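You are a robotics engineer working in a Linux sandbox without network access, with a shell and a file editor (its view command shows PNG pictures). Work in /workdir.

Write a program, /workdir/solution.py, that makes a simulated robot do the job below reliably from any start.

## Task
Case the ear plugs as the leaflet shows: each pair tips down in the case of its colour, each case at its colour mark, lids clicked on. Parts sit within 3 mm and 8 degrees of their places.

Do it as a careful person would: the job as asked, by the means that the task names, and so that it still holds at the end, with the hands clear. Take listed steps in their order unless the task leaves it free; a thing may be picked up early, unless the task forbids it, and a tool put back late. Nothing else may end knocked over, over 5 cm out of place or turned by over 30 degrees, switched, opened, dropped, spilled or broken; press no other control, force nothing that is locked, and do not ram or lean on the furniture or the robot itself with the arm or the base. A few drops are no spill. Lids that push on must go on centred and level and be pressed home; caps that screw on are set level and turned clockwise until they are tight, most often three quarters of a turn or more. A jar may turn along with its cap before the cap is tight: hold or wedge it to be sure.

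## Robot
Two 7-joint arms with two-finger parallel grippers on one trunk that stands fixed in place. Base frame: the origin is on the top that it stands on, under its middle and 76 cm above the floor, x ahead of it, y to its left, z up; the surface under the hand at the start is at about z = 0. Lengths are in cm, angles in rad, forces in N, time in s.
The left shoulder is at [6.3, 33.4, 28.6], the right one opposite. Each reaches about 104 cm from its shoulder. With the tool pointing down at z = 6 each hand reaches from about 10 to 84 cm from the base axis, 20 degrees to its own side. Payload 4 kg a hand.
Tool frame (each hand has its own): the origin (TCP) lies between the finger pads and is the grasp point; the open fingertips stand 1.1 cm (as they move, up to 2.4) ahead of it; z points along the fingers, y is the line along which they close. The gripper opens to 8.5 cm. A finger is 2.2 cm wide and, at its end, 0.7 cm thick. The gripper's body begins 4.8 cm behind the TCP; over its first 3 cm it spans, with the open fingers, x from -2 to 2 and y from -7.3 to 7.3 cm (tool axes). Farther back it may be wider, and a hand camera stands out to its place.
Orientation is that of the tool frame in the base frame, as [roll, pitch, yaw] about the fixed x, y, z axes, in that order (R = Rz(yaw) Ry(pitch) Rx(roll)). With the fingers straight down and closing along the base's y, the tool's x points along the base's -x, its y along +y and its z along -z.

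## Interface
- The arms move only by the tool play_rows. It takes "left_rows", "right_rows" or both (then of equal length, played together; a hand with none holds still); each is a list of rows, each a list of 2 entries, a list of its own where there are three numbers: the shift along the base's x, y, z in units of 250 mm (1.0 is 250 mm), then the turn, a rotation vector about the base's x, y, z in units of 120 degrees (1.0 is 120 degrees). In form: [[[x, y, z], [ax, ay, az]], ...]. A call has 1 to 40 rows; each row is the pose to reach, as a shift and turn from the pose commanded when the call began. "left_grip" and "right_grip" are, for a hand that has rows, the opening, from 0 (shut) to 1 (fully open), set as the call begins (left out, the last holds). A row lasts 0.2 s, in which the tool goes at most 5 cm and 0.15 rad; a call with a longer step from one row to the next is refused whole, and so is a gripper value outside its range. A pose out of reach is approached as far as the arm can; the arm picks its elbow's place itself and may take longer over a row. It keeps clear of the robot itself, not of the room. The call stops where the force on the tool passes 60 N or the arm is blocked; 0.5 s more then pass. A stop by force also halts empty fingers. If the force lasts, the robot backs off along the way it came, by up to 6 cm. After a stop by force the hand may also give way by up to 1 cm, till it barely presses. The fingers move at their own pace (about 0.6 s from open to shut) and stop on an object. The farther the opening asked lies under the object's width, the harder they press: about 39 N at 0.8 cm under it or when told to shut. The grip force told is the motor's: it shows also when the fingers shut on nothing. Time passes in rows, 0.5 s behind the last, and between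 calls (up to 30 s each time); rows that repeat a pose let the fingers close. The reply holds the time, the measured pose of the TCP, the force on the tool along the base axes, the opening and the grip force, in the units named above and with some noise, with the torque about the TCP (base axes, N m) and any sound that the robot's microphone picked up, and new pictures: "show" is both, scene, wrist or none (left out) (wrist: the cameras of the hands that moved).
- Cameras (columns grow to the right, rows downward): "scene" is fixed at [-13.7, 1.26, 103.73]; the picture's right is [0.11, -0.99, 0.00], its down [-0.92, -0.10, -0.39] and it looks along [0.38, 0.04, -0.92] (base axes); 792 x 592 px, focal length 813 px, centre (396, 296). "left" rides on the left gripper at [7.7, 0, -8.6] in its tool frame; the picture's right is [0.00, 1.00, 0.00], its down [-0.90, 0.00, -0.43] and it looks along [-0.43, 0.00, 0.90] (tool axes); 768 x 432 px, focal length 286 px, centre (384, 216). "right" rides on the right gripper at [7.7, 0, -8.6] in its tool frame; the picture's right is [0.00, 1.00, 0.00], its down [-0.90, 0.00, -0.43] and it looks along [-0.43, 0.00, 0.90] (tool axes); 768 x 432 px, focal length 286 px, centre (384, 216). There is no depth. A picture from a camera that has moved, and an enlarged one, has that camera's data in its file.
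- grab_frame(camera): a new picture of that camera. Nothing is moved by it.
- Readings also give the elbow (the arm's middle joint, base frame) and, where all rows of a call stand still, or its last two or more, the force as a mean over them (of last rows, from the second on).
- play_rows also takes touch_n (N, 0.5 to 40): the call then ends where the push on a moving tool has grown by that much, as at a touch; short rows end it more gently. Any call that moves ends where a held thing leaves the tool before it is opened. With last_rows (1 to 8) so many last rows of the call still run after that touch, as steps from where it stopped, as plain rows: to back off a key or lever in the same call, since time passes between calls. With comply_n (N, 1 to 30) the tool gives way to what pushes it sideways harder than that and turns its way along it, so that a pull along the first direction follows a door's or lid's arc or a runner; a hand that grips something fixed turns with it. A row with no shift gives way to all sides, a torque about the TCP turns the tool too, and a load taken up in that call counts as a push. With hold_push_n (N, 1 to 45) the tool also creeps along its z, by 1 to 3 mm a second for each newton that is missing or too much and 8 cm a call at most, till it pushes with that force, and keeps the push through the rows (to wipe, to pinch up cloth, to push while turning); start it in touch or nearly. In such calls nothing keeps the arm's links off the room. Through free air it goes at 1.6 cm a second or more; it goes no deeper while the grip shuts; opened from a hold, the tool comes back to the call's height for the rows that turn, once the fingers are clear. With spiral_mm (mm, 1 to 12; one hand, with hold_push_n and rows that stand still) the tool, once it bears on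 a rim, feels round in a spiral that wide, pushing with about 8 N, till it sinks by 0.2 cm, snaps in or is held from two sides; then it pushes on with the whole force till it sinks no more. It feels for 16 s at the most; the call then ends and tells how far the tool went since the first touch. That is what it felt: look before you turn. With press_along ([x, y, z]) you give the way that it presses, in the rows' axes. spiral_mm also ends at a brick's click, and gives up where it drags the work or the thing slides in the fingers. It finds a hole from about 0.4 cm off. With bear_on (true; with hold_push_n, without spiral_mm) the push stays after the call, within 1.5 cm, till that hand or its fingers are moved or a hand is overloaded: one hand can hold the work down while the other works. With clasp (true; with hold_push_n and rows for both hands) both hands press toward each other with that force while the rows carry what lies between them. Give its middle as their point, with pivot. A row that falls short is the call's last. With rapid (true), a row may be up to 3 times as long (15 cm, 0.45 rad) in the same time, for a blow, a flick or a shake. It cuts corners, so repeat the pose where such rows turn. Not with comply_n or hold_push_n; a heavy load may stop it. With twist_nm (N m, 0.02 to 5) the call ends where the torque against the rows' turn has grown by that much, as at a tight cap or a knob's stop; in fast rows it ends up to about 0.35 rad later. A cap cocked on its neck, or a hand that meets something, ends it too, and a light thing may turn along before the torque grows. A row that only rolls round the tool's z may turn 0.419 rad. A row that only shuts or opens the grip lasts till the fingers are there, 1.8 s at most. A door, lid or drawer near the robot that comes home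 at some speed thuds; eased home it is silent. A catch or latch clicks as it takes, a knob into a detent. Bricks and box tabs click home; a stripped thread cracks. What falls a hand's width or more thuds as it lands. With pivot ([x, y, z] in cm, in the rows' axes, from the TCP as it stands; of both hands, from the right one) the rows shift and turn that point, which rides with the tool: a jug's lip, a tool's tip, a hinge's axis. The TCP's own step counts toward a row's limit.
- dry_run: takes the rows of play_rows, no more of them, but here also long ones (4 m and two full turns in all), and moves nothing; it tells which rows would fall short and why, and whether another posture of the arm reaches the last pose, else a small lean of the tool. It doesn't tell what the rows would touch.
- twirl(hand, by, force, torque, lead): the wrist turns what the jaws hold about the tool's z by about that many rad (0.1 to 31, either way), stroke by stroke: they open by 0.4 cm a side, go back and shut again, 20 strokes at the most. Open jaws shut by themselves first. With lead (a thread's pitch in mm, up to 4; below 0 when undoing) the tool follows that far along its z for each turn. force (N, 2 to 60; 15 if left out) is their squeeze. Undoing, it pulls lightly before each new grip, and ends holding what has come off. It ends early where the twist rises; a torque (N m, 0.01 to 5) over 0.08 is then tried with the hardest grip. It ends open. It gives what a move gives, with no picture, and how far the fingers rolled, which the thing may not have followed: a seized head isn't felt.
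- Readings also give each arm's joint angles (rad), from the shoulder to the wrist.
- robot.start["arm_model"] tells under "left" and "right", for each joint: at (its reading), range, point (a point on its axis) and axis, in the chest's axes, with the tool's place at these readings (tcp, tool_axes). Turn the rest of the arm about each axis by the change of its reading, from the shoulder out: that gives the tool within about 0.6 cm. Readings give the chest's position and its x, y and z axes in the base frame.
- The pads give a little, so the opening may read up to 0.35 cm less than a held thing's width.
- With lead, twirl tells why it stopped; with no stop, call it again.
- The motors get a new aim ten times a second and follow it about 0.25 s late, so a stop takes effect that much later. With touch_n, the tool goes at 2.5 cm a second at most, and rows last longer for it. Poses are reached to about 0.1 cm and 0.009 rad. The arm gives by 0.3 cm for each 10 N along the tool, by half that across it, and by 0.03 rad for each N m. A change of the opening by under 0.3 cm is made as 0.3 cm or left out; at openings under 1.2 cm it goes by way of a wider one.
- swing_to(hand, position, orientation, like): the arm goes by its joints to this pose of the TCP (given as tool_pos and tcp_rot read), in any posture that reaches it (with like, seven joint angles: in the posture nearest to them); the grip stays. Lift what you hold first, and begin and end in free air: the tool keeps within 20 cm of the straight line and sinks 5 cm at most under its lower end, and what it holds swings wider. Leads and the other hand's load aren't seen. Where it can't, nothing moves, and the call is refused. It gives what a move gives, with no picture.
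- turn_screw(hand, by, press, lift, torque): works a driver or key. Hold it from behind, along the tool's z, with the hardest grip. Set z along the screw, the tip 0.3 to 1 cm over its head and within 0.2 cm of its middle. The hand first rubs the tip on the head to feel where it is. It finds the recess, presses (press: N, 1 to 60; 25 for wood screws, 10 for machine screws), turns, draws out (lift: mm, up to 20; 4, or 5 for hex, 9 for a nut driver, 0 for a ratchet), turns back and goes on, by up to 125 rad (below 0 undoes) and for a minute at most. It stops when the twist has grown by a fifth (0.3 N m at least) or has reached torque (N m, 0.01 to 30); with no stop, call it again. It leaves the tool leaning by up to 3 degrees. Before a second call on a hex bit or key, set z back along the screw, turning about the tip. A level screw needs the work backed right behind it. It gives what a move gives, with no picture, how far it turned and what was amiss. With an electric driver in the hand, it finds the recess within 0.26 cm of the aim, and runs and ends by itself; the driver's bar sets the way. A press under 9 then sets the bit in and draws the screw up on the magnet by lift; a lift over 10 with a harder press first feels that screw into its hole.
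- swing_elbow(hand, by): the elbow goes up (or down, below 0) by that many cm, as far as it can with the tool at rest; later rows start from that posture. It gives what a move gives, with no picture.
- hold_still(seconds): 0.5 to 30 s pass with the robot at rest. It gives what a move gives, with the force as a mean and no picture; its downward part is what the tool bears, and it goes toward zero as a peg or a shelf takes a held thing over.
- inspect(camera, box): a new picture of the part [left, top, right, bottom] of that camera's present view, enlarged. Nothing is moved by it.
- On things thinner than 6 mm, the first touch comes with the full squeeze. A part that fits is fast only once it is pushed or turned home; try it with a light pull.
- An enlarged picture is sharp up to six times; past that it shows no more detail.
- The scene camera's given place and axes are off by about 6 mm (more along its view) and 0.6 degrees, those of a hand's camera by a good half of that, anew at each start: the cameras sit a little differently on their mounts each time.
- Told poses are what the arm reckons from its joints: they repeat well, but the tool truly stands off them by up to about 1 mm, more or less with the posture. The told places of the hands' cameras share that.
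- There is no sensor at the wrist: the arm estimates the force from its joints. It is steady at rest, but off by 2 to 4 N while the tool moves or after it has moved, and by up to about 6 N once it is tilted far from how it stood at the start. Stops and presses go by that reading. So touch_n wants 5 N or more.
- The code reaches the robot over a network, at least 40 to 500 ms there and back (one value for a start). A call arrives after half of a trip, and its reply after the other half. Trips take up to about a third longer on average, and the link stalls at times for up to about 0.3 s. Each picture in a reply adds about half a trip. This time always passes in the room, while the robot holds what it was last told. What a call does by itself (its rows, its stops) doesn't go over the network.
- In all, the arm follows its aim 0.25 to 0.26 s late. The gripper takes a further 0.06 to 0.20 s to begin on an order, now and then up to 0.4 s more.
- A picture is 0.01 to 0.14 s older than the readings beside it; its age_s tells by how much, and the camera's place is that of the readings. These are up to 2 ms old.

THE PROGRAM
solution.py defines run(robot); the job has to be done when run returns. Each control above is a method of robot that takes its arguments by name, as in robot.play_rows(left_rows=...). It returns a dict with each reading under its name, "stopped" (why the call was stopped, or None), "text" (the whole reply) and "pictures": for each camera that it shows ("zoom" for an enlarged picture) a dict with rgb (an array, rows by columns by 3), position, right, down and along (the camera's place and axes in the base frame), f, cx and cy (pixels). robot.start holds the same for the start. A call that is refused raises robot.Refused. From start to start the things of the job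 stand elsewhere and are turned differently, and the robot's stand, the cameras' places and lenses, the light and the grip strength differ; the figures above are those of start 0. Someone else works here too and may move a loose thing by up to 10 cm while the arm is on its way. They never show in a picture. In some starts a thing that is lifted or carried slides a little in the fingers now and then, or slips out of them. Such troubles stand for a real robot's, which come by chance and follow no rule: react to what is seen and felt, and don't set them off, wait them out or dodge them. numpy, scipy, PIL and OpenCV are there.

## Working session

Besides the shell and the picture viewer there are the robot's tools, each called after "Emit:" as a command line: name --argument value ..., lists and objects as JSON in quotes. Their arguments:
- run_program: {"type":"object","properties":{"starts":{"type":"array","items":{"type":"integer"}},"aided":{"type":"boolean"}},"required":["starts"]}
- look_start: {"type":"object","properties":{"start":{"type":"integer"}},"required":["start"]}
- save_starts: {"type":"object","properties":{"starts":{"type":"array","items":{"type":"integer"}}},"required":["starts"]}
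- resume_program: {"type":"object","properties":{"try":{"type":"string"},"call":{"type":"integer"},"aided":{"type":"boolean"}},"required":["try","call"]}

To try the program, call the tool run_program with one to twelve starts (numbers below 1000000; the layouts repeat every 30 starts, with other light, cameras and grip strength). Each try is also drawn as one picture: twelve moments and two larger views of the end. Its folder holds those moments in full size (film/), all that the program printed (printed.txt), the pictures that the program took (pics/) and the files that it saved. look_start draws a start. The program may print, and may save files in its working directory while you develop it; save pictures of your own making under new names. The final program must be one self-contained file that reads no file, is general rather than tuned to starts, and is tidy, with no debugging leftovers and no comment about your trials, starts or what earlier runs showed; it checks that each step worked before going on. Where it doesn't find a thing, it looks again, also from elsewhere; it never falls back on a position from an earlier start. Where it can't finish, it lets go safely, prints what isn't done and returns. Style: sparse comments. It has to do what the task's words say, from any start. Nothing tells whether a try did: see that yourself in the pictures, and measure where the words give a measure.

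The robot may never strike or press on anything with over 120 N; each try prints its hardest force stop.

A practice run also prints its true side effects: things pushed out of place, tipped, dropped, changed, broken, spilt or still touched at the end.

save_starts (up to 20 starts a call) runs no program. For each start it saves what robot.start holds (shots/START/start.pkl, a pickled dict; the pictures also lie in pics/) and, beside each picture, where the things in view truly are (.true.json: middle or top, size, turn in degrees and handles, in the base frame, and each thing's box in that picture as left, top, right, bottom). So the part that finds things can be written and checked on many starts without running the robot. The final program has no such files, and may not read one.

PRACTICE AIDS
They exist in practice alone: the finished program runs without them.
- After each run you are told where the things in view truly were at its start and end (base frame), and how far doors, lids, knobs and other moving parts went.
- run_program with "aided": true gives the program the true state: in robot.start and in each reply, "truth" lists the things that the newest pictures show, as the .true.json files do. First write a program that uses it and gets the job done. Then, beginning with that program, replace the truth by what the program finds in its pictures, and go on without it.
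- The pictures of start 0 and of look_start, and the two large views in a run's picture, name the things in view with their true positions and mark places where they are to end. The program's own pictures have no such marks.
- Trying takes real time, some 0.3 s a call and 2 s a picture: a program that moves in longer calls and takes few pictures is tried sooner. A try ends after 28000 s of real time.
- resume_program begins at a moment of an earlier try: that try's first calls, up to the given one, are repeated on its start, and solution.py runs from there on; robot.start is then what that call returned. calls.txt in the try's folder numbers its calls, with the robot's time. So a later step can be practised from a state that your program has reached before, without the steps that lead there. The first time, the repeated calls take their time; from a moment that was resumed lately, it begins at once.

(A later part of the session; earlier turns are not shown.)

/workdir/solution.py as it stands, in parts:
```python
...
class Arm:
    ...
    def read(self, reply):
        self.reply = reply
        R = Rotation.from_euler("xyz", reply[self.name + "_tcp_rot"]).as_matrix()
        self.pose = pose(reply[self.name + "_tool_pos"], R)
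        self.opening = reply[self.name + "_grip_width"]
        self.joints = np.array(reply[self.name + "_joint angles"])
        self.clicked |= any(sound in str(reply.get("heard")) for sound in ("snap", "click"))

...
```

```bash
cd /workdir && sed -n 560,1080p solution.py
```

```text
    floors = np.array([0, BOARD_TOP, STAND_TOP, STAND_TOP - POCKET_DEPTH + 2.3])
    lying = thing.kind == "plug" and rad(65) < thing.tilt < rad(100)
    if lying:
        rise = min(floors + 0.6 - thing.centre[2], key=abs)
        step = np.r_[0, 0, rise, unit(np.cross(Z, thing.pose[:3, 2])) * (rad(80) - thing.tilt)]
        play = (3, 3, 1e-3, 5e-3, 5e-3, 1)
    elif thing.tilt < rad(12 if thing.kind == "lid" else 7):
        step, play = np.r_[0, 0, 0, swing(thing.pose[:3, 2], Z)], (3, 3, 3, 1e-4, 1e-4, 1)
    else:
        return tidied(thing)
    refit = partial(fit, thing.shape, views=views, colour=thing.colour, reaches=(0.3, 0.15, 0.1, 0.07))
    T, score = refit(nudged(thing.pose, step, thing.centre), play=play)
    if score > thing.score - (0.2 if thing.kind == "lid" else 0.08):
        for depth in [] if lying else floors - T[2, 3]:
            if 0 < depth < 0.35:
                T = refit(shifted(T, Z * depth), play=FLAT)[0]
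        thing.pose, thing.score = T, max(score, thing.score)
    return tidied(thing)


def recognise(kind, colour, centre, yaw, views, tumbled=False):
    """The thing that fits the views best near a place."""
    best = Thing(kind, colour, pose(centre))
    reaches = (0.6, 0.4, 0.25, 0.15, 0.1) if kind == "plug" else (0.9, 0.6, 0.4, 0.25, 0.15, 0.1)
    for start in resting_poses(kind, centre, yaw, tumbled):
        found = Thing(kind, colour, *fit(SHAPES[kind], start, views, colour, reaches))
        if kind != "plug" and found.tilt > rad(45):
            found.score -= 0.2
        if found.score > best.score and norm(found.centre - centre) < 2.2:
            best = found
        if best.score > 0.85:
            break
    return settled(best, views)


def search(kind, colour, count, chart, views, floors, tumbled):
    """Up to count things of one kind and colour, the best first. Floors are pairs of a height and an area."""
    pattern, radius, yaws = (plug_pattern, 1.5, [0]) if kind == "plug" else (box_pattern, 5, rad(np.arange(0, 180, 12)))
    levels = {"case": (1.7,), "plug": (0.6, 1.4, 2.2), "lid": (2.2,)}[kind]
    heights, allowed = zip(*[(floor + z, area) for floor, area in floors for z in levels])
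    scans = []
    for z in heights:
        level = hull(chart, views, z, colour)
        level = np.clip(np.minimum(level, 4.2 - level) if kind == "lid" else level, 0, 1)
        scans.append(chart.scan(level, pattern, radius, yaws))
    scores, turns = np.moveaxis(np.array(scans), 1, 0)
    scores *= allowed & chart.inner(2)
    found = []
    for _ in range(count + 16):
        k, i, j = np.unravel_index(np.argmax(scores), scores.shape)
        if scores[k, i, j] < 0.25 or sum(thing.score > 0.7 for thing in found) >= count:
            break
        centre = np.r_[chart.xy[i, j], heights[k]]
        thing = recognise(kind, colour, centre, turns[k, i, j], [v for v in views if v.shows(centre)], tumbled)
        scores[:, norm(chart.xy - centre[:2]) < 0.65 * radius] = 0
        if thing.score > 0.45 and all(norm(thing.centre - other.centre) > 0.6 * radius for other in found):
            found.append(thing)
            scores[:, chart.covered(thing.boxes, 0.3)] = 0
    return sorted(found, key=lambda thing: -thing.score)[:count]


def turned_over(T):
    """The pose of a case or lid that has the same outline the other way up."""
    return T @ pose(Z * 2 * CASE.middle, turn(X * np.pi))


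def hole_contrast(T, views):
    """How much darker a case's holes show than the face round them; 1 if they are out of sight."""
    contrasts = []
    for view, x in itertools.product(views, (-HOLE_X, HOLE_X)):
        rgb, seen = view.sample(view.project([apply(T, circle(radius, 2.3, (x, 0))) for radius in (0.3, 1.0)]))
        if seen.mean() > 0.8:
            hole, face = np.median(rgb.sum(2), 1)
            contrasts.append(1 - hole / face)
    return max(contrasts, default=1)


def measure(thing, views):
    """The thing as close views show it. They tell its height poorly, so one that stood upright keeps it if it can."""
    refit = partial(fit, thing.shape, thing.pose, views, thing.colour, (0.6, 0.4, 0.25, 0.15, 0.1, 0.07))
    best = settled(Thing(thing.kind, thing.colour, *refit()), views)
    if thing.tilt < rad(1):
        level = Thing(thing.kind, thing.colour, *refit(FLAT))
        best = level if level.score > max(0.75, best.score - 0.08) else best
    if best.score < (0.7 if best.tilt < rad(7) else 0.8):
        other = recognise(thing.kind, thing.colour, thing.centre, heading_of(thing.pose), views, True)
        best = max(best, other, key=lambda found: found.score)
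    if thing.kind == "case" and abs(best.pose[2, 2]) > 0.9:
        upright = best.pose if best.pose[2, 2] > 0 else turned_over(best.pose)
        best.pose = upright if hole_contrast(upright, views) > 0.1 else turned_over(upright)
    elif thing.kind == "lid" and best.pose[:3, 2] @ thing.pose[:3, 2] < -0.5:
        best.pose = turned_over(best.pose)
    return best


def measure_held(thing, T, view):
    """The pose of a thing between the fingers, where it may have slid down or turned on the pads."""
    closing = view.tool[:3, 1]
    up = unit(Z - closing * closing[2])
    axes = np.c_[np.cross(closing, up), closing, up]
    centre = apply(T, Z * thing.shape.middle)
    reaches = (0.4, 0.25, 0.15, 0.1, 0.07)
    best, *slid = (fit(thing.shape, shifted(T, -up * slide), [view], thing.colour, reaches,
                       (0.003, 0.05, 0.5, 1e-4, 1e-3, 1e-4), axes) for slide in (0, 0.5, 1))
    for found in slid:
        best = found if found[1] > max(0.4, best[1] + 0.05) else best
    if best[1] < 0.7 and thing.kind != "plug":
        for a in (0, 0.25, -0.25, 0.6, -0.6):
            start = nudged(best[0] if a == 0 else T, np.r_[0, 0, 0, closing * a], centre + up * 0.5)
            found = fit(thing.shape, start, [view], thing.colour, (0.6, *reaches),
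                        (0.3, 0.05, 0.5, 1e-4, 0.2, 1e-4), axes)
            best = found if found[1] > best[1] + 0.12 else best
    return best[0]


# ---------------------------------------------------------------- arms

def wrist_of(T):
    return T[:3, 3] - 31.3 * T[:3, 2]


class Arm:
    def __init__(self, robot, name):
        self.robot, self.name = robot, name
        self.side = 1 if name == "left" else -1
        self.shoulder = np.add(robot.start["arm_model"][name]["point"][1], robot.start["chest position"])
        self.mount, self.fence = np.eye(4), -np.inf
        self.calibrated = self.parked = self.clicked = False
        self.read(robot.start)
        self.aim = self.pose
        self.lens = robot.start["pictures"][name]
        self.camera = inv(self.pose) @ camera_pose(self.lens)

    def read(self, reply):
        self.reply = reply
        R = Rotation.from_euler("xyz", reply[self.name + "_tcp_rot"]).as_matrix()
        self.pose = pose(reply[self.name + "_tool_pos"], R)
        self.opening = reply[self.name + "_grip_width"]
        self.joints = np.array(reply[self.name + "_joint angles"])
        self.clicked |= any(sound in str(reply.get("heard")) for sound in ("snap", "click"))

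    def look(self, at=None, height=7.0):
        """A new view; given a point, it is enlarged to about that many cm round it."""
        if at is None:
            reply = self.robot.grab_frame(camera=self.name)
        else:
            q = apply(inv(self.pose @ self.camera @ self.mount), at)
            size = np.array(self.lens["rgb"].shape[1::-1])
            half = size * np.clip(height * self.lens["f"] / q[2] / size[1], 1 / 5, 1) / 2
            middle = np.clip(q[:2] / q[2] * self.lens["f"] + size / 2, half, size - half)
            reply = self.robot.inspect(camera=self.name, box=[int(v) for v in (*(middle - half), *(middle + half))])
        return View(next(iter(reply["pictures"].values())), self)

    def bearing(self, p):
        return np.arctan2(p[1] - self.shoulder[1], p[0] - self.shoulder[0])

    def split(self, T, roll=0.0):
        """Position, heading and lean of a pose. The heading is wound as the last joint allows."""
        lean = swing(-Z, T[:3, 2])
        heading = heading_of(turn(-lean) @ T[:3, :3] @ DOWN)
        middle = self.bearing(wrist_of(T)) - np.pi - self.side * roll
        heading += 2 * np.pi * np.round((middle - heading) / (2 * np.pi))
        return np.r_[T[:3, 3], heading, lean]

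    def strain(self, T):
        """0 well inside the arm's reach, 1 and more at its limits. The wrist keeps to the left of the fence."""
        wrist = wrist_of(T)
        stretch = norm(wrist - self.shoulder)
        roll = abs(self.split(T)[3] + np.pi - self.bearing(wrist))
        return max(0, (stretch - 67) / 5.5, (31 - stretch) / 5.5, (roll - rad(145)) / rad(22),
                   1 + (self.fence - wrist[1]) / 5)

    def path(self, poses, step=4.0, turn_step=0.12):
        """Poses, a row apart, from the present aim through the given ones."""
        rows, a = [], self.split(self.aim, self.joints[6])
        for T in poses:
            d = self.split(T) - a
            if norm(d[:3]) < 12 and abs(abs(d[3]) - 2 * np.pi) < 0.3:
                d[3] -= np.sign(d[3]) * 2 * np.pi
            n = int(np.ceil(max(norm(d[:3]) / step, (abs(d[3]) + norm(d[4:])) / turn_step, 1)))
            for k in range(1, n + 1):
                q = a + d * k / n
                rows.append(pose(q[:3], turn(q[4:]) @ tool_axes(q[3])))
            a = a + d
        return rows

    def rows(self, poses):
        rows, last = [], np.zeros(3)
        for T in poses:
            v = rotvec(T[:3, :3] @ self.aim[:3, :3].T)
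            last = min(v, v - 2 * np.pi * unit(v), key=lambda w: norm(w - last))
            rows.append([((T[:3, 3] - self.aim[:3, 3]) / 25).tolist(), (last / rad(120)).tolist()])
        return {self.name + "_rows": rows}

    def reaches(self, *poses):
        try:
            return "fall short" not in self.robot.dry_run(**self.rows(self.path(poses, 30, 1.0)[:40]))["text"]
        except self.robot.Refused:
            return False

    def play(self, poses, opening=None, **options):
        """Plays one call; false if it was stopped or fell short."""
        if opening is not None:
            options[self.name + "_grip"] = float(np.clip(opening / FULL_OPENING, 0, 1))
        try:
            self.read(self.robot.play_rows(**self.rows(poses), **options))
        except self.robot.Refused as refusal:
            raise Failed(f"a move was refused: {refusal}")
        arrived = not self.reply["stopped"] and "short by" not in self.reply["text"]
        if "row's line" in self.reply["text"]:
            way = unit(poses[-1][:3, 3] - self.aim[:3, 3])
            self.aim = shifted(poses[-1], way * (way @ (self.pose - poses[-1])[:3, 3]))
        else:
            self.aim = poses[-1] if arrived and "hold_push_n" not in options else self.pose
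        return arrived

    def turning(self, T):
        """How much the hand turns from the aim to a pose, above all against the arm's upright plane."""
        a, b = (turn(-Z * self.bearing(wrist_of(S))) @ S[:3, :3] for S in (self.aim, T))
        in_room = norm(rotvec(T[:3, :3] @ self.aim[:3, :3].T))
        return max(in_room / 2, norm(rotvec(a @ b.T)) + 2 * angle(a[:, 2], b[:, 2]))

    def raise_elbow(self):
        along = unit(wrist_of(self.pose) - self.shoulder)
        out, up = (v - along * (along @ v) for v in (self.reply[self.name + "_elbow"] - self.shoulder, Z))
        rise = norm(out) * unit(up)[2] - out[2]
        if rise > 0.1 * norm(out) + 0.5:
            with contextlib.suppress(self.robot.Refused):
                self.read(self.robot.swing_elbow(hand=self.name, by=float(rise)))
                self.aim = self.pose if self.reply["stopped"] else self.aim

    def contorted(self):
        """Whether the shoulder or the wrist has flipped over, or nearly so."""
        q = self.joints
        return q[1] < -0.15 and abs(q[2]) > 1 or abs(q[4]) > 1.6 or q[5] < 0.2

    def unwind(self, T):
        """Swings to a pose in the usual posture: elbow up, and with the headings that split reckons with."""
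        bearing = self.bearing(wrist_of(T))
        like = [-self.side * bearing, 0.3, 0, 1.5, 0, 1.4, self.side * (bearing - np.pi - self.split(T)[3])]
        angles = Rotation.from_matrix(T[:3, :3]).as_euler("xyz").tolist()
        with contextlib.suppress(self.robot.Refused):
            self.read(self.robot.swing_to(hand=self.name, position=T[:3, 3].tolist(), orientation=angles,
                                          like=[float(q) for q in like]))
            self.aim = self.pose

    def attempt(self, *poses, step=4.0, opening=None, **options):
        """Turns are made in stages with the elbow raised between, since they let it drift out into the room."""
        rows = self.path(poses, step)
        rows += rows[-1:]
        while rows:
            turns = [self.turning(T) for T in rows[:40]]
            n = next((k for k, a in enumerate(turns) if k and a > 1.4), len(turns))
            if max(turns) > 0.5:
                self.raise_elbow()
            if not self.play(rows[:n], opening, **options):
                return False
            rows, opening = rows[n:], None
        return True

    def move(self, *poses, **options):
        """Moves in free air. The aim is kept from drifting off the pose that the arm tells."""
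        if not self.attempt(*poses, **options):
            raise Failed(f"the {self.name} arm didn't get there: {self.reply['stopped'] or 'out of reach'}")
        off = (self.pose - self.aim)[:3, 3]
        self.aim = shifted(self.aim, off * (1 if norm(off) > 0.3 else 0.25))

    def grip(self, opening):
        self.play([self.aim], opening)

    def feel_in(self, force):
        """Feels round for the opening that the held thing bears on, and pushes it in."""
        self.play([self.aim] * 3, hold_push_n=force, spiral_mm=3, press_along=[0, 0, -1])

    def press(self, force):
        self.attempt(shifted(self.aim, -Z * force / 13), step=0.2, touch_n=force)
        self.attempt(shifted(self.aim, Z * (self.pose - self.aim)[2, 3]))

    def at_least(self, height):
        return shifted(self.aim, Z * max(0, height - self.aim[2, 3]))

    def sweep(self, end):
        """Carries the hand high up and round the shoulder to a bearing."""
        for again in (False, True):
            arc = [pose(np.r_[self.shoulder[:2], 51] + turn(Z * a) @ X * 31, tool_axes(a - 0.75 * np.pi))
                   for a in np.linspace(self.bearing(self.aim[:3, 3]), end, 6)]
            if again or self.contorted():
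                self.attempt(self.at_least(34), self.at_least(42))
                self.unwind(arc[0])
            if self.attempt(self.at_least(30), *arc):
                return
        raise Failed(f"the {self.name} arm can't swing round")

    def park(self):
        """Takes the hand out to its own side, out of the other arm's way."""
        if not self.parked:
            self.sweep(self.side * np.pi / 2)
            self.parked = True

    def unpark(self, toward):
        if self.parked:
            self.parked = False
            self.sweep(self.bearing(toward))


# ---------------------------------------------------------------- grasps and clearance

FAR = 2.5
HOVER = 3.5
WIDTH_OF_STEM = 0.55


def grown(boxes, margin):
    boxes = np.array(boxes).reshape(-1, 4, 4)
    boxes[:, :3, :3] *= 1 + margin / np.linalg.norm(boxes[:, :3, :3], axis=1, keepdims=True)
    return boxes


def gaps(A, B):
    """For each box of B, how far at least it is from all boxes of A, up to FAR. Below 0 they overlap."""
    A = np.reshape(A, (-1, 4, 4))
    apart = A[:, None, :3, 3] - B[:, :3, 3]
    i, j = np.nonzero((abs(apart) - abs(A[:, None, :3, :3]).sum(3) - abs(B[:, :3, :3]).sum(2)).max(2) < FAR)
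    edges = np.concatenate([A[i, :3, :3], B[j, :3, :3]], 2)
    sides = unit(edges.transpose(0, 2, 1))
    axes = np.concatenate([sides, np.cross(sides[:, :3, None], sides[:, None, 3:]).reshape(-1, 9, 3)], 1)
    along = abs(axes @ apart[i, j, :, None])[..., 0] - abs(axes @ edges).sum(2)
    least = np.full(len(B), FAR)
    np.minimum.at(least, j, ((along - 1e-4) / (norm(axes) + 1e-9)).max(1))
    return least


def gripper(opening):
    return np.concatenate([fingers(opening), HAND])


def lowest(boxes):
    return np.min(boxes[:, 2, 3] - abs(boxes[:, 2, :3]).sum(1))


def backed_off(T, by):
    """The pose drawn back upward, square to the line along which the fingers close."""
    return shifted(T, by * unit(Z - T[:3, 1] * T[2, 1]))


def spot_under(shape, T):
    """The point under a shape's middle, just below its lowest point."""
    return np.r_[apply(T, Z * shape.middle)[:2], apply(T, np.vstack(shape.pieces))[:, 2].min() - 0.05]


def resting_at(spot, shape, T):
    return shifted(T, spot - spot_under(shape, T))


def crowding(T, width, opening, obstacles):
    """How tight it is for the hand to come down to a pose and shut there; infinite if it would touch."""
    swept = [backed_off(T, by) @ gripper(opening) for by in (0, 1.5, HOVER, 7)]
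    swept += [T @ fingers(w) for w in (width, (width + opening) / 2)]
    room = gaps(np.concatenate(swept), obstacles)
    return np.sum(np.maximum(0, 1 - room / 0.8) ** 2) if room.min() > 0 else np.inf


@dataclass
class Grasp:
    """The tool's pose in a thing's frame, once the shutting fingers have turned the thing by twist.

    Only some grasps let the thing be put in its place.
    """
    pose: np.ndarray
    twist: np.ndarray
    width: float
    cost: float
    seats: bool


def grasps(thing):
    up = thing.pose[2, :3]
    found = []

    def add(tip, closing, approach, width, cost, seats, twist=0.0):
        tilt = angle(-approach, up)
        if tilt < rad(62) and abs(closing @ up) < 0.6:
            T = pose(tip - approach * fingertip(width), np.c_[np.cross(closing, approach), closing, approach])
            turned = nudged(np.eye(4), np.r_[0, 0, 0, up * twist], Z * thing.shape.middle)
            found.append(Grasp(T, turned, width, cost + 2 * abs(twist) + (tilt / rad(50)) ** 2, seats))

    leans = rad(np.arange(-60, 61, 10))
    standing = thing.tilt < rad(45)
    if thing.kind == "plug":
        sides, twists, asides = [(Y, 1.2), (-Y, 1.2)], rad((0, 20, -20, 35, -35)), (0, 0.4, -0.4, 0.8, -0.8)
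        turns = np.arange(0, 360, 15) if standing else (90, 270, 80, 100, 260, 280)
        shifts = (0, 0.35, -0.35) if standing else (0, 0.25, -0.25, 0.5, -0.5, 0.75, -0.75)
        for a, lean, aside, higher in itertools.product(rad(turns), leans[1:-1], shifts, (0, 0.25)):
            closing = turn(Z * a) @ X
            approach = turn(closing * lean) @ -Z
            tip = Z * (max(1.9, 1.7 + 0.56 * np.tan(abs(lean))) + higher) + aside * np.cross(closing, approach)
            cost = (lean / rad(45)) ** 2 + abs(aside) + 4 * higher + 2 * abs(closing @ up)
            add(tip, closing, approach, WIDTH_OF_STEM, cost, True)
    else:
        sides, twists, asides = [(Y, 3.2), (-Y, 3.2), (X, 5.4), (-X, 5.4)], (0,), (0,)
        sides += [] if standing else [(Z, 2.3), (-Z, 2.3)]
        for (closing, width), lean, aside, higher in itertools.product(sides if standing else [], leans[2:-2],
                                                                       (0, 1, -1), (0, 0.35)):
            height = (0.9 if thing.kind == "case" else 0.55) + higher + 1.1 * np.sin(abs(lean))
            tip = Z * height + np.cross(closing, Z) * aside * (1.0 if width < 4 else 0.4)
            cost = (lean / rad(35)) ** 2 + 0.8 * abs(aside) + 6 * higher
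            add(tip, closing, turn(closing * lean) @ -Z, width, cost, width < 4)
    for (closing, width), lean, aside, twist, depth in itertools.product([] if standing else sides, leans, asides,
                                                                         twists, (0.25, 0.05)):
        approach = turn(closing * lean) @ unit(closing * (closing @ up) - up)
        tip = Z * thing.shape.middle + depth * approach + aside * np.cross(closing, approach)
        add(tip, closing, approach, width, abs(aside) + 2 * (depth < 0.1), False, twist)
    if thing.kind == "plug" and thing.tilt > rad(12):
        along = unit(np.cross(Y, up))
        samples = np.random.default_rng(0).uniform(-1, 1, (2500, 5)) * (np.pi, 0.5, 0.2, 1, 0.13)
        for a, lean, cant, aside, depth in samples:
            closing = turn(up * a) @ unit(along + up * cant)
            approach = turn(closing * lean) @ unit(closing * (closing @ up) - up)
            tip = Z * PLUG.middle - (0.32 + depth) * up + aside * np.cross(closing, approach)
            cost = 1.5 + abs(aside) + 6 * abs(closing[2]) * norm(closing[:2]) + 6 * abs(cant) - 4 * depth
            add(tip, closing, approach, 1.2 + 1.75 * abs(closing[2]), cost, False)
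    return sorted(found, key=lambda grasp: grasp.cost)


@dataclass
class Plan:
    cost: float
    arm: Arm
    thing: Thing
    grasp: Grasp
    opening: float
    goal: np.ndarray

    @property
    def pick(self):
        return self.thing.pose @ self.grasp.twist @ self.grasp.pose


def plans(thing, goals, obstacles, arms, reluctance):
    """Ways to move a thing to one of the (pose, cost) pairs that goals gives for a grasp."""
    found = []
    for grasp in grasps(thing):
        if len({id(plan.grasp) for plan in found}) > 8 and grasp.cost + 0.6 > min(plan.cost for plan in found):
            break
        pick, options = thing.pose @ grasp.twist @ grasp.pose, goals(grasp)
        able = [arm for arm in arms if options and max(arm.strain(pick), arm.strain(backed_off(pick, 7))) < 1]
        if not able:
            continue
        tight, opening = min((crowding(pick, grasp.width, grasp.width + slack, obstacles) + extra, grasp.width + slack)
                             for slack, extra in ((1.5, 0), (0.8, 0.6)))
        for goal, extra in options if tight < np.inf else []:
            place = goal @ grasp.pose
            cost = grasp.cost + tight + extra + crowding(place, grasp.width, grasp.width + 1, obstacles)
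            for arm in able if cost < np.inf else []:
                strains = np.array([arm.strain(pick), arm.strain(place), arm.strain(shifted(place, Z * HOVER))])
                travel = abs(arm.split(pick)[3] - arm.split(place)[3]) / 15
                if strains.max() < 1:
                    found.append(Plan(cost + reluctance(arm, pick) + strains @ strains + travel,
                                      arm, thing, grasp, opening, goal))
    return found


# ---------------------------------------------------------------- the job

@dataclass(eq=False)
class Step:
    """One part to put in its place. The place is given in the stand's frame."""
    kind: str
    colour: str
    case: str
    place: np.ndarray
    done: bool = False

    @property
    def name(self):
        return f"{self.colour} {self.kind}"


class Job:
    def __init__(self, robot):
        self.arms = [Arm(robot, "right"), Arm(robot, "left")]
        self.arm = self.stand = self.board = self.leaflet = None
        self.steps, self.loose, self.failures, self.taken = [], [], [], []
        self.held = self.held_pose = self.held_width = None
        self.stands = {}
        self.surveys = {arm: 0 for arm in self.arms}
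        self.last_seen = {}

    # ---- what stands where

    def placed(self):
        return [Thing(step.kind, step.colour, self.stand @ step.place) for step in self.steps if step.done]

    def columns(self, top):
        return [pose((*arm.shoulder[:2], 0)) @ B for arm in self.arms for B in drum(4.8, (0, top))]

    def obstacles(self, spared=None, margin=0.12, gone=()):
        """Everything the hand must keep off. What lies beyond the board's surroundings counts as taken."""
        boxes = [box((-99, 199), (-199, 199), (-9, 0)), *grown(self.columns(34) + [MAST], 0.3)]
        if self.board is not None:
            beyond = self.board @ BEYOND
            boxes += [*(beyond if spared is None else beyond[gaps(spared.boxes, beyond) > 1]),
                      *self.board @ np.array(BOARD.boxes), self.stand @ STAND.boxes[0]]
            boxes += [B for thing in self.loose + self.placed() if thing not in (spared, *gone) for B in thing.boxes]
        if self.leaflet is not None:
            boxes += [*grown(self.leaflet @ LEAFLET.boxes[0], 0.4)]
        return grown(boxes, margin)

    # ---- getting about

    def load(self):
        """Boxes of the held thing in the tool frame, also where it would be if it slid down."""
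        if self.held is None:
            return np.zeros((0, 4, 4))
        slid = shifted(self.held_pose, -0.7 * self.arm.pose[2, :3])
        return np.array([T @ B for T in (self.held_pose, slid) for B in self.held.shape.boxes])

    def ways_out(self, T, body, level):
        """Lists of poses that lead from a pose to the air over the stand, where the hand may straighten up."""
        x, y = self.stand[:2, 3]
```

```bash
cd /workdir && sed -n 1080,1400p solution.py
```

```text
        def straight(S):
            S = pose(S[:3, 3], tool_axes(self.arm.split(T)[3]))
            return shifted(S, Z * (level - lowest(S @ body)))

        ways = [[T], [T, straight(T)]]
        for span in (10, 99):
            over = pose((x, np.clip(T[1, 3], y - span, y + span), T[2, 3]), T[:3, :3])
            ways += [[T, over], [T, over, straight(over)]]
        return ways

    def route(self, target, opening=None, spared=None):
        """The shortest of some free ways to a pose, if need be through the air over the stand; or None."""
        arm, obstacles = self.arm, self.obstacles(spared)
        body = np.concatenate([gripper(arm.opening), gripper(opening or arm.opening), self.load()])
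        routes = []
        for level in (7.5, 11, 16) if self.held is None else (4.2, 4.9, 5.6, 6.8, 7.5, 11, 16):
            ends = [shifted(T, Z * max(0, level - lowest(T @ body))) for T in (arm.aim, target)]
            for out, back in itertools.product(*(self.ways_out(T, body, level) for T in ends)):
                route = [*out, *back[::-1], target]
                routes.append((3 * level + len(route) + norm(np.diff([T[:3, 3] for T in route], axis=0)).sum(), route))

        def free(route):
            way = arm.path(route, 2.0)[len(arm.path(route[:1], 2.0)):]
            wanted = np.minimum(0.6, gaps([T @ body for T in (route[0], target)], obstacles) - 0.05)
            return (all(arm.strain(T) < 1.25 for T in way[::3])
                    and (gaps([T @ body for T in way], obstacles) > wanted).all())

        clear = filter(free, (route for _, route in sorted(routes, key=lambda r: r[0])))
        return next((route for route in itertools.islice(clear, 30) if arm.reaches(*route)), None)

    def travel(self, target, opening=None, spared=None, offsets=()):
        """Goes to a pose in free air; given offsets, to the one beside it that leaves most room, if any will do."""
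        arm, obstacles = self.arm, self.obstacles(spared)
        body = np.concatenate([gripper(arm.opening), self.load()])
        beside = [(min(1.5, gaps(T @ body, obstacles).min()), T) for T in map(partial(shifted, target), offsets)]
        beside = (T for room, T in sorted(beside, key=lambda option: -option[0])
                  if room > 0.5 and arm.strain(T) < 0.9 and arm.reaches(shifted(arm.aim, Z * 5), T))
        for T in itertools.chain(beside, [target]):
            route = self.route(T, opening, spared)
            if route is not None:
                return arm.move(*route, step=4.0 if self.held is None else 3.0, opening=opening)
        raise Failed("there is no free way")

    def over_stand(self, x, y, z, heading, lean=0):
        return pose((self.stand[0, 3] + x, self.stand[1, 3] + y, z), tool_axes(rad(heading), rad(lean)))

    def use(self, arm):
        """Makes this arm the one at work, with the other parked."""
        if arm is not self.arm:
            self.put_arm_away()
            arm.unpark(self.stand[:3, 3])
            self.arm = arm
            arm.move(self.over_stand(1, 0, 30, 90 * arm.side))
        self.ease_arm()
        if arm not in self.stands:
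            self.calibrate()
        self.stand = self.stands[arm]

    def ease_arm(self):
        """A hand that leans far back or comes close to its shoulder can flip joints; that is undone over the stand."""
        arm = self.arm
        if arm.contorted():
            self.travel(self.over_stand(-3, 0, 24, 90 * arm.side, 25), FULL_OPENING)
        if arm.contorted():
            arm.unwind(arm.aim)

    def put_arm_away(self):
        if not self.arm.parked:
            self.ease_arm()
            self.travel(self.over_stand(1, 0, 24, 90 * self.arm.side), FULL_OPENING)
            self.arm.park()

    # ---- looking

    def find_stand(self):
        arm = self.arm
        for x, y in ((27, 0), (27, -12), (27, 12), (34, 0), (22, 0)):
            high = pose((x, y, max(24, arm.aim[2, 3])), tool_axes(arm.side * np.pi / 2, rad(10)))
            arm.move(arm.at_least(24), high, opening=FULL_OPENING)
            arm.move(shifted(high, Z * (24 - high[2, 3])))
            (stand,), score = spot_stand([arm.look()], Chart((8, 52), (-38, 38)), rad(np.arange(-24, 25, 3)))
            if score > 0.55:
                self.stand = stand
                return
        raise Failed("the stand isn't in sight")

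    def calibrate(self):
        arm, home = self.arm, 90 * self.arm.side
        for height in (9.5, 11.5, 13):
            views = []
            for x, y, z, heading, lean in ((6, 8, 23, -home, 0), (0, -4, height, -home, 0), (1, 0, height + 3, 180, 0),
                                           (0, -6, height, home, 0), (2, 5, height, home, 0),
                                           (-3, 13, 16, home, 25), (6, -9, 16, home, 25)):
                T = self.over_stand(x, y * arm.side, z, heading, lean)
                if arm.reaches(T):
                    arm.move(T, opening=FULL_OPENING)
                    views.append(arm.look().without([B for thing in self.placed() for B in thing.boxes], 0.5))
            stand, score = calibrate(arm, self.stand, views)
            if score > 0.6:
                if norm(stand[:3, 3] - self.stand[:3, 3]) > 0.4:  # the board and its load may have moved along
                    self.stands = {}
                    for thing in self.loose:
                        thing.score = min(thing.score, 0.45)
                self.stand = self.stands[arm] = stand
                arm.calibrated = True
                return views
            arm.mount = arm.mount if arm.calibrated else np.eye(4)
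            self.find_stand()
        raise Failed("the hand's camera doesn't make out the stand")

    def list_steps(self, views):
        """The leaflet's order: cases, then the pairs of plugs, then the lids. The marks tell the places."""
        strength = np.zeros((4, 4))
        for view, (k, y) in itertools.product(views, enumerate(PLACES)):
            rgb, seen = view.sample(view.project([apply(self.stand, [(MARK_X, y + d, 0) for d in (-1, 0, 1)])]))
            strength[k, :3] += [np.sum(cue(rgb, colour) * seen) for colour in COLOURS[:3]]
        order = max(itertools.permutations(range(4)), key=lambda order: strength[order, range(4)].sum())
        seats = {colour: pose((POCKET_X, PLACES[k], -POCKET_DEPTH), turn(Z * np.pi / 2))
                 for colour, k in zip(COLOURS, order)}
        self.steps = [Step("case", c, c, seats[c]) for c in COLOURS]
        self.steps += [Step("plug", c, c, seats[c] @ pose((x, 0, PLUG_SEAT)))
                       for c in COLOURS for x in (HOLE_X, -HOLE_X)]
        self.steps += [Step("lid", "clear", c, seats[c] @ pose(Z * LID_SEAT)) for c in COLOURS]

    def survey(self, arm):
        """Looks over the half of the bench across from this arm, from other places each time."""
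        self.use(arm)
        turn_no, views = self.surveys[arm], []
        self.surveys[arm] += 1
        for k in range(-2, 6):
            T = self.over_stand(-3 if (k + turn_no) % 2 else 7, -arm.side * (7.5 * k - 2 + 3 * (turn_no % 3)),
                                (16, 18, 14)[turn_no % 3], 90 * arm.side, 25)
            if arm.strain(T) < 1 and arm.reaches(T):
                arm.move(T) if views else self.travel(T, FULL_OPENING)
                views.append(arm.look())
        board = self.stand @ pose((3.2, 0, BOARD_TOP - STAND_TOP)) if self.board is None else self.board
        self.board = fit(BOARD, board, views, "any", (1, 0.6, 0.3), FLAT)[0]
        if self.leaflet is None:
            self.leaflet = find_leaflet(self.stand, views)
        self.take_stock(views, np.sort(self.stand[1, 3] + arm.side * np.array([14, -52])))

    def take_stock(self, views, span):
        chart = Chart((7, self.stand[0, 3] + 27), span)
        screens = self.columns(18) + ([] if self.leaflet is None else [self.leaflet @ LEAFLET.boxes[0]])
        over_stand = chart.covered([self.stand @ STAND.boxes[0]], 1)
        over_racks = chart.covered(self.board @ np.array(BOARD.boxes[1:]), 0.5)
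        floors = [(0, ~chart.covered(screens, 0.2)), (2.2, over_stand | over_racks), (3.9, over_stand)]
        views = [view.without(screens, 0.3) for view in views]
        mark = box((MARK_X - 0.45, MARK_X + 0.45), (-2.5, 2.5), (-0.01, 0.01))
        marks = {step.colour: [self.stand @ shifted(mark, Y * step.place[1, 3])] for step in self.steps[:4]}
        found, placed = [], self.placed()
        for kind, colour in dict.fromkeys((step.kind, step.colour) for step in self.steps):
            count = self.wanted(f"{colour} {kind}")
            if count:
                lost = f"{colour} {kind}" in self.last_seen
                alike = (colour,) if kind != "lid" else ("white", "clear")
                known = [B for thing in found + placed if thing.colour in alike for B in thing.boxes]
                if kind != "case":
                    known += marks.get(colour, marks["white"] if lost else [self.stand @ STAND.boxes[0]])
                found += search(kind, colour, count, chart, [view.without(known, 0.25) for view in views],
                                floors if lost else floors[:1], lost)
        for thing in self.loose:
            showing = [view for view in views if view.shows(thing.centre)]
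            if all(norm(thing.centre - other.centre) > 1.2 for other in found) and (
                    len(showing) < 2 or thing.score > 0.6 and measure(thing, showing).score > 0.5):
                found.append(thing)
        self.loose = []
        for thing in sorted(found, key=lambda thing: -thing.score):
            doubled = thing.score < 0.6 and any(gaps(thing.boxes, other.boxes).min() < -0.2 for other in self.loose)
            if not doubled and sum(other.name == thing.name for other in self.loose) < self.wanted(thing.name):
                self.loose.append(thing)

    def wanted(self, name):
        return sum(step.name == name and not step.done for step in self.steps)

    def candidates(self, step):
        """The loose things that would do for a step. Looks for them while some are unaccounted for."""
        def known(least):
            return [thing for thing in self.loose if thing.name == step.name and thing.score > least]

        hint = self.last_seen.get(step.name)
        order = sorted(self.arms, key=lambda arm: self.surveys[arm] if hint is None
                       else arm.side * (hint[1] - self.stand[1, 3]))
        for k, arm in enumerate(order * 3):
            if (len(known(0.5)) >= self.wanted(step.name) if k < 2 else known(0.6 if k < 4 else 0)):
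                break
            self.survey(arm)
        if not known(0):
            raise Missing(f"no {step.name} is in sight")
        return known(0.6) or known(0)

    def lose(self, thing, why):
        self.last_seen[thing.name] = thing.centre
        self.loose = [other for other in self.loose if other is not thing]
        raise Failed(f"the {thing.name} {why}")

    # ---- choosing a way

    def seat_goals(self, step, grasp):
        if not grasp.seats:
            return []
        seat = self.stand @ step.place
        if step.kind != "plug":
            return [(seat @ pose(R=turn(Z * a)), 0) for a in (0, np.pi)]
        pads = lowest(grasp.pose @ fingers(grasp.width)[:2])
        drop = max(0.25, 2.05 - pads)
        closing = np.arctan2(grasp.pose[1, 1], grasp.pose[0, 1])
        return [(seat @ pose(Z * drop, turn(Z * (a - closing))), drop + 0.5 * abs(np.cos(a)))
                for a in rad((90, 270, 45, 135, 225, 315, 0, 180)) if drop < 1.15]

    def spare_goals(self, thing, spots, grasp):
        """Poses on a free spot of the board, the thing turned toward upright if it had tumbled."""
        up, closing = thing.pose[2, :3], grasp.pose[:3, 1]
        as_it_lies = np.sign(up) * (abs(up) == abs(up).max())
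        if thing.kind == "plug" and up[2] < -0.9:
            ups = [turn(closing * a) @ up for a in (0.6, -0.6)]
        elif thing.kind == "plug":
            ups = [] if grasp.seats and thing.tilt > rad(60) else [up]
        else:
            ups = [Z] if up[2] > -0.7 else [np.cross(closing, Z), np.cross(Z, closing)]
            ups += [] if as_it_lies[2] > 0 else [as_it_lies]
        goals = []
        for up, spot, a in itertools.product(ups, spots, rad((0, 90, 180, 270))):
            R = turn(swing(unit(up), Z))
            T = resting_at(spot, thing.shape, pose(R=turn(Z * (a - heading_of(R @ grasp.pose[:3, :3]))) @ R))
            tilt = angle(T[:3, :3] @ grasp.pose[:3, 2], -Z)
            if tilt < rad(62) and abs(up @ closing) < 0.2:
                awkward = 0 if thing.kind == "plug" else abs(up[0]) + 2 * abs(T[0, 2]) + 6 * (up is as_it_lies)
                goals.append((T, (tilt / rad(50)) ** 2 + awkward))
        return goals

    def free_spots(self, thing):
        obstacles = np.array([*self.obstacles(thing), *self.taken])
        spots = [apply(self.board, (x, y, 0)) for x in (-7, -3, 1, 5) for y in range(-30, 31, 3)
                 if any(count and arm.side * y <= 0 for arm, count in self.surveys.items())]
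        room = [gaps(pose(spot) @ box((-2.5, 2.5), (-2.5, 2.5), (FAR, FAR + 1)), obstacles).min() for spot in spots]
        costs = 0.01 * norm(spots - self.stand[:3, 3]) - np.round(room, 1)
        return [spots[k] for k in np.argsort(costs)[:3]]

    def reluctance(self, arm, pick):
        """The cost of changing arms, and of trying again much the same as has failed."""
        changes = [inv(pick) @ plan.pick for plan in self.failures if plan.arm is arm]
        return 1.5 * (arm is not self.arm) + sum(norm(T[:3, 3]) < 3 and norm(rotvec(T[:3, :3])) < 0.5 for T in changes)

    def leads_on(self, plan, known):
        """Whether a plug that is put aside can be seated from there. One with its tip up will topple."""
        thing, key = plan.thing, tuple(plan.goal[:3, 2:].round(1).flat)
        if thing.kind == "plug" and thing.tilt < rad(105) and key not in known:
            step = next(step for step in self.steps if step.name == thing.name and not step.done)
            ways = plans(tidied(Thing(thing.kind, thing.colour, plan.goal)), partial(self.seat_goals, step),
                         self.obstacles(thing), self.arms, lambda *_: 0)
            known[key] = len({id(way.grasp) for way in ways}) > 3
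        return known.get(key, True)

    def options(self, thing, step=None, gone=()):
        """Plans that take a thing to a step's place or, with no step, to a spare spot."""
        goals = partial(self.seat_goals, step) if step else partial(self.spare_goals, thing, self.free_spots(thing))
        return plans(thing, goals, self.obstacles(thing, gone=gone), self.arms, self.reluctance)

    def in_the_way(self, thing):
        """The parts next to a thing, the nearest first, if it could be taken with them gone."""
        near = [other for other in self.loose if other is not thing and norm(other.centre - thing.centre) < 8]
        near.sort(key=lambda other: norm(other.centre - thing.centre))
        return near if near and self.options(thing, gone=near) else []

    def choose(self, step, aside_first):
        """The best plan that an arm can carry out, and whether it ends in the step's place."""
        things, seat = self.candidates(step), Thing(step.kind, step.colour, self.stand @ step.place)
        things = [thing for thing in self.loose if gaps(thing.boxes, seat.boxes).min() < 0.4] or things

        def tasks():
            for direct in (not aside_first, aside_first):
                yield [thing for thing in things if thing.name == step.name or not direct], direct
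            yield from (([other], False) for thing in things for other in self.in_the_way(thing))

        for movers, direct in tasks():
            stand, known = self.stand, {}
            options = [plan for thing in movers for plan in self.options(thing, step if direct else None)]
            options.sort(key=lambda plan: plan.cost - 2 * plan.thing.score)
            for arm in dict.fromkeys(plan.arm for plan in options):
                own = (plan for plan in options if plan.arm is arm and (direct or self.leads_on(plan, known)))
                out_of_reach = []
                for plan in itertools.islice((plan for plan in own if id(plan.grasp) not in out_of_reach), 20):
                    self.use(arm)
                    rise = shifted(arm.aim, Z * 5)
                    pick, place = ([backed_off(T, by) for by in (7, 0, 7)]
                                   for T in (plan.pick, plan.goal @ plan.grasp.pose))
                    if not (arm.reaches(rise, *pick) and self.route(pick[0], plan.opening, plan.thing)):
                        out_of_reach.append(id(plan.grasp))
                    elif arm.reaches(rise, *pick, *place):
                        plan.goal = self.stand @ inv(stand) @ plan.goal
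                        return plan, direct
        things[0].score, self.last_seen[things[0].name] = 0.45, things[0].centre
        raise Failed(f"the {things[0].name} can't be got at")

    # ---- handling

    def line_up(self, plan):
        """Hovers over the thing and measures it from there; false if the plan no longer fits."""
        arm, thing = self.arm, plan.thing
        aside = 3.5 * unit(np.cross(plan.pick[:3, 1], Z))
        self.travel(backed_off(plan.pick, 7), plan.opening, thing, (aside, -aside))
        views = [arm.look(thing.centre, 9)]
        if thing.score < 0.6 and measure(thing, views).score < 0.6:
            self.lose(thing, "isn't where it seemed to be")
        arm.move(backed_off(plan.pick, HOVER))
        views.append(arm.look(thing.centre, 8))
        seen = measure(thing, views)
        if agreement(thing.shape, seen.pose, views[1:], thing.colour) < 0.3:
            self.lose(thing, "isn't where it was")
        planned = plan.pick
        thing.pose, thing.score = seen.pose, seen.score
        change = inv(planned) @ plan.pick
        return (norm(change[:3, 3]) < 1.2 and norm(rotvec(change[:3, :3])) < rad(14)
                and crowding(plan.pick, plan.grasp.width, plan.opening, self.obstacles(thing, 0.03)) < np.inf
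                and arm.reaches(backed_off(plan.pick, HOVER), plan.pick, shifted(plan.pick, Z * 5)))

    def take(self, plan):
        arm, thing, pick = self.arm, plan.thing, plan.pick
        arm.move(backed_off(pick, HOVER - 0.5))
```

```bash
cd /workdir && sed -n 1400,1660p solution.py
```

```text
        arm.move(backed_off(pick, HOVER - 0.5))
        arm.attempt(backed_off(pick, 0.6), pick, step=0.45, touch_n=8)
        if norm(arm.pose[:3, 3] - pick[:3, 3]) < 0.3:
            arm.grip(0)
        least, most = (0.3, plan.opening - 0.3) if thing.kind == "plug" else plan.grasp.width + np.array([-0.45, 0.45])
        if not least < arm.opening < most:
            arm.grip(plan.opening)
            arm.move(backed_off(arm.aim, HOVER + 1), step=1.5)
            self.lose(thing, "wasn't caught")
        self.loose.remove(thing)
        self.held, self.held_pose, self.held_width = thing, inv(plan.grasp.pose), arm.opening
        self.held_pose[[0, 2], 3] = (inv(arm.pose) @ thing.pose @ plan.grasp.twist)[[0, 2], 3]
        arm.move(shifted(arm.aim, Z * HOVER), step=1.5)

    def check_hold(self):
        """Measures how the thing sits between the fingers by now."""
        arm, thing = self.arm, self.held
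        if not self.holding():
            raise Failed(f"the {thing.name} slipped out")
        T = arm.pose @ self.held_pose
        view = arm.look(apply(T, Z * thing.shape.middle), 5 if thing.kind == "plug" else 8)
        self.held_pose = inv(arm.pose) @ measure_held(thing, T, view)

    def check_stand(self):
        """Makes sure that the stand hasn't been moved, as far as it is in sight."""
        screens = [B for thing in self.placed() for B in thing.boxes] + list(self.arm.pose @ self.load())
        view = self.arm.look().without(screens, 0.2)
        if find_edges(STAND, self.stand, view, "any", 0.1)[4] > 0.25:
            fits = [fit(STAND, shifted(self.stand, Y * y), [view], "any", (0.35, 0.2, 0.12, 0.1),
                        (1, 1, 1e-3, 1e-4, 1e-4, 0.01)) for y in (0, 0.6, -0.6, 1.2, -1.2)]
            stand, score = max(fits, key=lambda found: found[1] + 0.05 * (found is fits[0]))
            if score < 0.4 or norm(stand[:3, 3] - self.stand[:3, 3]) > 0.3:
                self.stands = {}
                raise Failed("the stand has moved")

    def holding(self):
        return self.held is not None and self.arm.opening > 0.35 * self.held_width

    def misgripped(self):
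        return self.held.kind == "plug" and self.arm.opening > WIDTH_OF_STEM + 0.13

    def height_over(self, T):
        return (self.arm.pose @ self.held_pose - T)[2, 3]

    def lower(self, T, past):
        """Lowers the held thing to a pose and a little past it, feeling for a touch."""
        arm, place = self.arm, T @ inv(self.held_pose)
        arm.move(shifted(place, Z * HOVER), step=2.0)
        if arm.attempt(shifted(place, Z * 1.0), step=0.5, touch_n=8):
            arm.attempt(shifted(place, -Z * past), step=0.2, touch_n=8)

    def let_go(self):
        arm, thing = self.arm, self.held
        self.held = None
        arm.grip(arm.opening + 1)
        arm.move(shifted(arm.aim, Z * (HOVER + 0.5)), step=1.5)
        return thing

    def send_home(self, kind, goal, attempt):
        """Lowers the held thing into its place, or so far that it will drop in; false if it doesn't get there."""
        arm = self.arm

        def on_rim():
            return kind == "lid" and not arm.clicked and 0.25 < self.height_over(goal) < 0.8

        arm.clicked = False
        self.lower(goal, {"case": 0.15, "plug": 0.0, "lid": 0.1}[kind])
        if on_rim():
            arm.press(15)
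        for a in rad((0, 180, 90, 270, 45, 225, 135, 315)):
            if attempt == 1 and on_rim():
                beside = shifted(goal, 0.18 * turn(Z * a) @ X) @ inv(self.held_pose)
                arm.move(shifted(arm.aim, Z * 0.6), shifted(beside, Z * 0.9), step=0.5)
                arm.attempt(shifted(beside, -Z * 0.1), step=0.2, touch_n=8)
        if attempt == 2 and on_rim():
            arm.feel_in(15)
            self.stands = {}  # rubbing can drag the stand
        return self.height_over(goal) < {"case": 1.2, "plug": 0.7, "lid": 0.3}[kind] or arm.clicked

    def press_lid(self, goal):
        """Presses a lid home with the shut fingertips, unless it stands too high. Gives by how much it does."""
        arm = self.arm
        touch = pose(apply(goal, Z * (2 * LID.middle + fingertip(0))), tool_axes(arm.split(arm.aim)[3]))
        arm.move(shifted(touch, Z * 1.5), step=2.0, opening=0)
        arm.attempt(shifted(touch, -Z * 0.6), step=0.2, touch_n=8)
        proud = (arm.pose - touch)[2, 3]
        if proud < 0.55:
            arm.press(32)
            if not arm.clicked:
                arm.press(40)
        proud = (arm.pose - touch)[2, 3]
        arm.move(shifted(touch, Z * 3), step=1.5)
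        return proud

    def put_in(self, step, plan):
        arm = self.arm
        if self.misgripped():
            raise Failed(f"the {step.name} isn't held by its stem")
        for attempt in range(3):
            self.travel(shifted(plan.goal @ inv(self.held_pose), Z * HOVER), offsets=(-7.7 * X, 5.5 * X))
            self.check_hold()
            self.check_stand()
            if not self.send_home(step.kind, plan.goal, attempt):
                on_stems = step.kind == "lid" and attempt > 0 and abs(self.height_over(plan.goal) - 1.7) < 0.3
                arm.move(shifted(arm.aim, Z * HOVER), step=1.5)
                if on_stems:
                    self.held_pose = turned_over(self.held_pose)
                    raise Failed("the lid seems to be upside down")
                continue
            thing = self.let_go()
            thing.pose = plan.goal
            if step.kind != "lid":
                step.done = self.sits(step)
                return step.done or self.lose(thing, "doesn't sit right")
            self.loose.append(thing)
            proud = self.press_lid(plan.goal)
            if proud < (0.3 if arm.clicked else 0.1):
                self.loose.remove(thing)
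                step.done = True
                return arm.clicked or print(f"The {step.case} lid is pressed down, but no click was heard.")
            thing.pose = shifted(plan.goal, Z * proud)
            arm.move(backed_off(plan.pick, HOVER + 1), opening=plan.opening)
            self.take(plan)
        self.stands = {}
        raise Failed(f"the {self.held.name} doesn't go home")

    def sits(self, step, least=0.72):
        """Whether the camera sees a case or plug in its place. A case that has lodged is taken up again."""
        seat = self.stand @ step.place
        view = self.arm.look(apply(seat, Z * (STEM if step.kind == "plug" else CASE).middle), 7)
        if step.kind == "plug":
            slide = (0.3, 0.3, 1e-3, 1e-4, 1e-4, 1e-4)
            hole = fit(HOLE, seat, [view], "any", (0.4, 0.25, 0.15, 0.1), slide)[0]
            T, score = fit(STEM, hole, [view], "any", (0.25, 0.15, 0.1, 0.07), slide)
            return score > least and norm(T[:3, 3] - hole[:3, 3]) < 0.3
        case = Thing("case", step.colour, *fit(CASE_TOP, seat, [view], step.colour, (0.6, 0.4, 0.25, 0.15, 0.1, 0.07),
                                               (0.5, 0.5, 0.5, 0.2, 0.2, 0.05)))
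        off = case.pose[:3, 3] - seat[:3, 3]
        if case.score > 0.55 and (case.tilt > rad(5) or off[2] > 0.35 or norm(off[:2]) > 0.42):
            inward = case.pose[:3, 2] if case.tilt > rad(7) else -off
            step.place = inv(self.stand) @ shifted(seat, 0.13 * unit(inward * (1, 1, 0)))
            self.loose.append(case)
            raise Failed(f"the {case.name} lodged on the pocket's rim")
        return case.score > 0.55

    def sits_after_all(self, step):
        """Has a fresh look at the place of a case or plug that went missing close to it."""
        seat, hint = self.stand @ step.place, self.last_seen.get(step.name)
        if step.kind == "lid" or hint is None or norm(hint[:2] - seat[:2, 3]) > 4:
            return False
        if any(thing.name == step.name and norm(thing.centre[:2] - seat[:2, 3]) < 4 for thing in self.loose):
            return False
        self.stands = {}
        self.use(self.arm)
        poses = [pose(apply(self.stand @ step.place, Z * 8.5), tool_axes(rad(heading), rad(lean)))
                 for heading in (90 * self.arm.side, -90 * self.arm.side, 180) for lean in (0, 15)]
        self.travel(min(poses, key=self.arm.strain), 3.0)
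        return self.sits(step, 0.82) or step.kind == "plug" and self.clear_hole(step)

    def clear_hole(self, step):
        """Shuts the fingers over a hole, since a plug that lies on a case of its own colour hardly shows."""
        arm, seat = self.arm, self.stand @ step.place
        T = min((pose(apply(seat, Z * (2.05 + fingertip(0))), tool_axes(rad(a))) for a in (90, 270)), key=arm.strain)
        self.travel(shifted(T, Z * HOVER), 4.5)
        if arm.attempt(T, step=0.45, touch_n=8):
            arm.grip(0)
        if 0.3 < arm.opening < 4:
            self.held, self.held_width = Thing("plug", step.colour, seat, 0.55), arm.opening
            self.held_pose = inv(arm.pose) @ seat
        arm.move(shifted(T, Z * HOVER), step=1.5)
        if self.held is not None:
            raise Failed(f"the {step.name} lay askew on its case")

    def put_aside(self, goal):
        shape = self.held.shape
        self.travel(shifted(goal @ inv(self.held_pose), Z * HOVER))
        self.check_hold()
        goal = resting_at(spot_under(shape, goal), shape, self.arm.aim @ self.held_pose)
        self.lower(goal, 0.15)
        if self.height_over(goal) > 1:
            self.arm.move(shifted(self.arm.aim, Z * HOVER), step=1.5)
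            self.taken.append(pose(goal[:3, 3]) @ box((-2, 2), (-2, 2), (0, 2.5)))
            raise Failed("the spare spot is taken")
        thing = self.let_go()
        thing.pose = goal
        self.loose.append(tidied(thing))

    def recover(self):
        """Empties the hand, setting down what it holds, and raises it."""
        arm, thing = self.arm, self.held
        if self.holding():
            T = arm.pose @ self.held_pose
            if self.misgripped() and abs(T[2, 2]) > 0.9:  # perhaps upside down; set down askew, it topples
                T = pose(R=turn(arm.pose[:3, 1] * (0.5 if arm.pose[2, 0] < 0.2 else -0.5))) @ T
            for goal in [resting_at(spot, thing.shape, T) for spot in self.free_spots(thing)] + [thing.pose]:
                with contextlib.suppress(Failed):
                    if self.holding():
                        self.put_aside(goal)
        if self.held is not None:
            if self.holding():
                arm.attempt(shifted(arm.aim, -Z * arm.aim[2, 3]), step=0.5, touch_n=7)
            self.last_seen[thing.name], self.held = arm.pose[:3, 3], None
            arm.grip(arm.opening + 1)
        if not arm.parked:
            up = arm.at_least(12)
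            inward = np.cross(Z, unit(self.stand[:3, 3] - up[:3, 3]))
            leaning = (pose(up[:3, 3], turn(inward * a) @ up[:3, :3]) for a in (0, 0.15, 0.3, -0.15))
            arm.attempt(next(filter(arm.reaches, leaning), up), step=2.0)

    def carry_out(self, step):
        self.failures, mishap = [], False
        for attempt in range(12):
            plan = None
            try:
                for twin in self.steps:
                    if mishap and twin.name == step.name and not twin.done:
                        twin.done = self.sits_after_all(twin)
                mishap = False
                if not step.done:
                    plan, direct = self.choose(step, aside_first=len(self.failures) > 1 and attempt % 4 == 3)
                    if self.line_up(plan):
                        self.take(plan)
                        self.put_in(step, plan) if direct else self.put_aside(plan.goal)
            except Failed as failure:
                print(f"{step.case} {step.kind}: {failure}")
                mishap = plan is not None
                self.failures += [plan] if mishap else []
                self.recover()
                if isinstance(failure, Missing):
                    return
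            if step.done:
                return

    def work(self):
        self.arms[1].park()
        if self.arm.contorted():
            self.arm.sweep(np.pi / 3)
        self.find_stand()
        self.arm.fence = self.stand[1, 3] - 32  # keeps the forearm off what stands to the right
        self.list_steps(self.calibrate())
        self.survey(self.arm)
        for kind in SHAPES:
            for k, step in 2 * [(k, step) for k, step in enumerate(self.steps) if step.kind == kind]:
                due = all(other.done for other in self.steps[:k] if other.case == step.case and other.kind != kind)
                if due and not step.done:
                    self.carry_out(step)
            self.stands = {}
        self.put_arm_away()


def run(robot):
    job = Job(robot)
    try:
        job.work()
    except Exception as failure:
        print(f"Stopped: {failure}.")
            job.recover()
    undone = [f"{step.case} {step.kind}" for step in job.steps if not step.done]
    print("Not done: " + (", ".join(undone) or "everything") if undone or not job.steps else "All done.")
```

```bash
cd /workdir && python - <<'E'
import re
s=open('src/a_geom.py').read()
open('src/a_geom.py','w').write(s.rstrip('\n')+'\n')
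print(repr(s[-60:])); print(repr(open('src/b_parts.py').read()[:40]))
E
cat mk.sh; ./mk.sh final; diff final_v60.py solution.py; python - <<'E'
import re
s=open('/workdir/solution.py').read()
print(len(re.findall(r'\n\n\n\n',s)), 'open(' in s, 'truth' in s)
E
```

```text
'turn(Z * heading) @ DOWN @ turn(Y * lean) @ turn(X * side)\n\n'
'\n\n# ------------------------------------'
#!/bin/bash
cd /workdir; if [ "$1" = final ]; then cat src/[a-w]_*.py > solution.py; else cat src/[a-w]_*.py src/x_debug.py > solution.py; fi; python3 -m pyflakes solution.py 2>/dev/null | head; python3 -c "import ast;ast.parse(open('solution.py').read())"; wc -l solution.py
1659 solution.py
85d84
< 
0 False False
```

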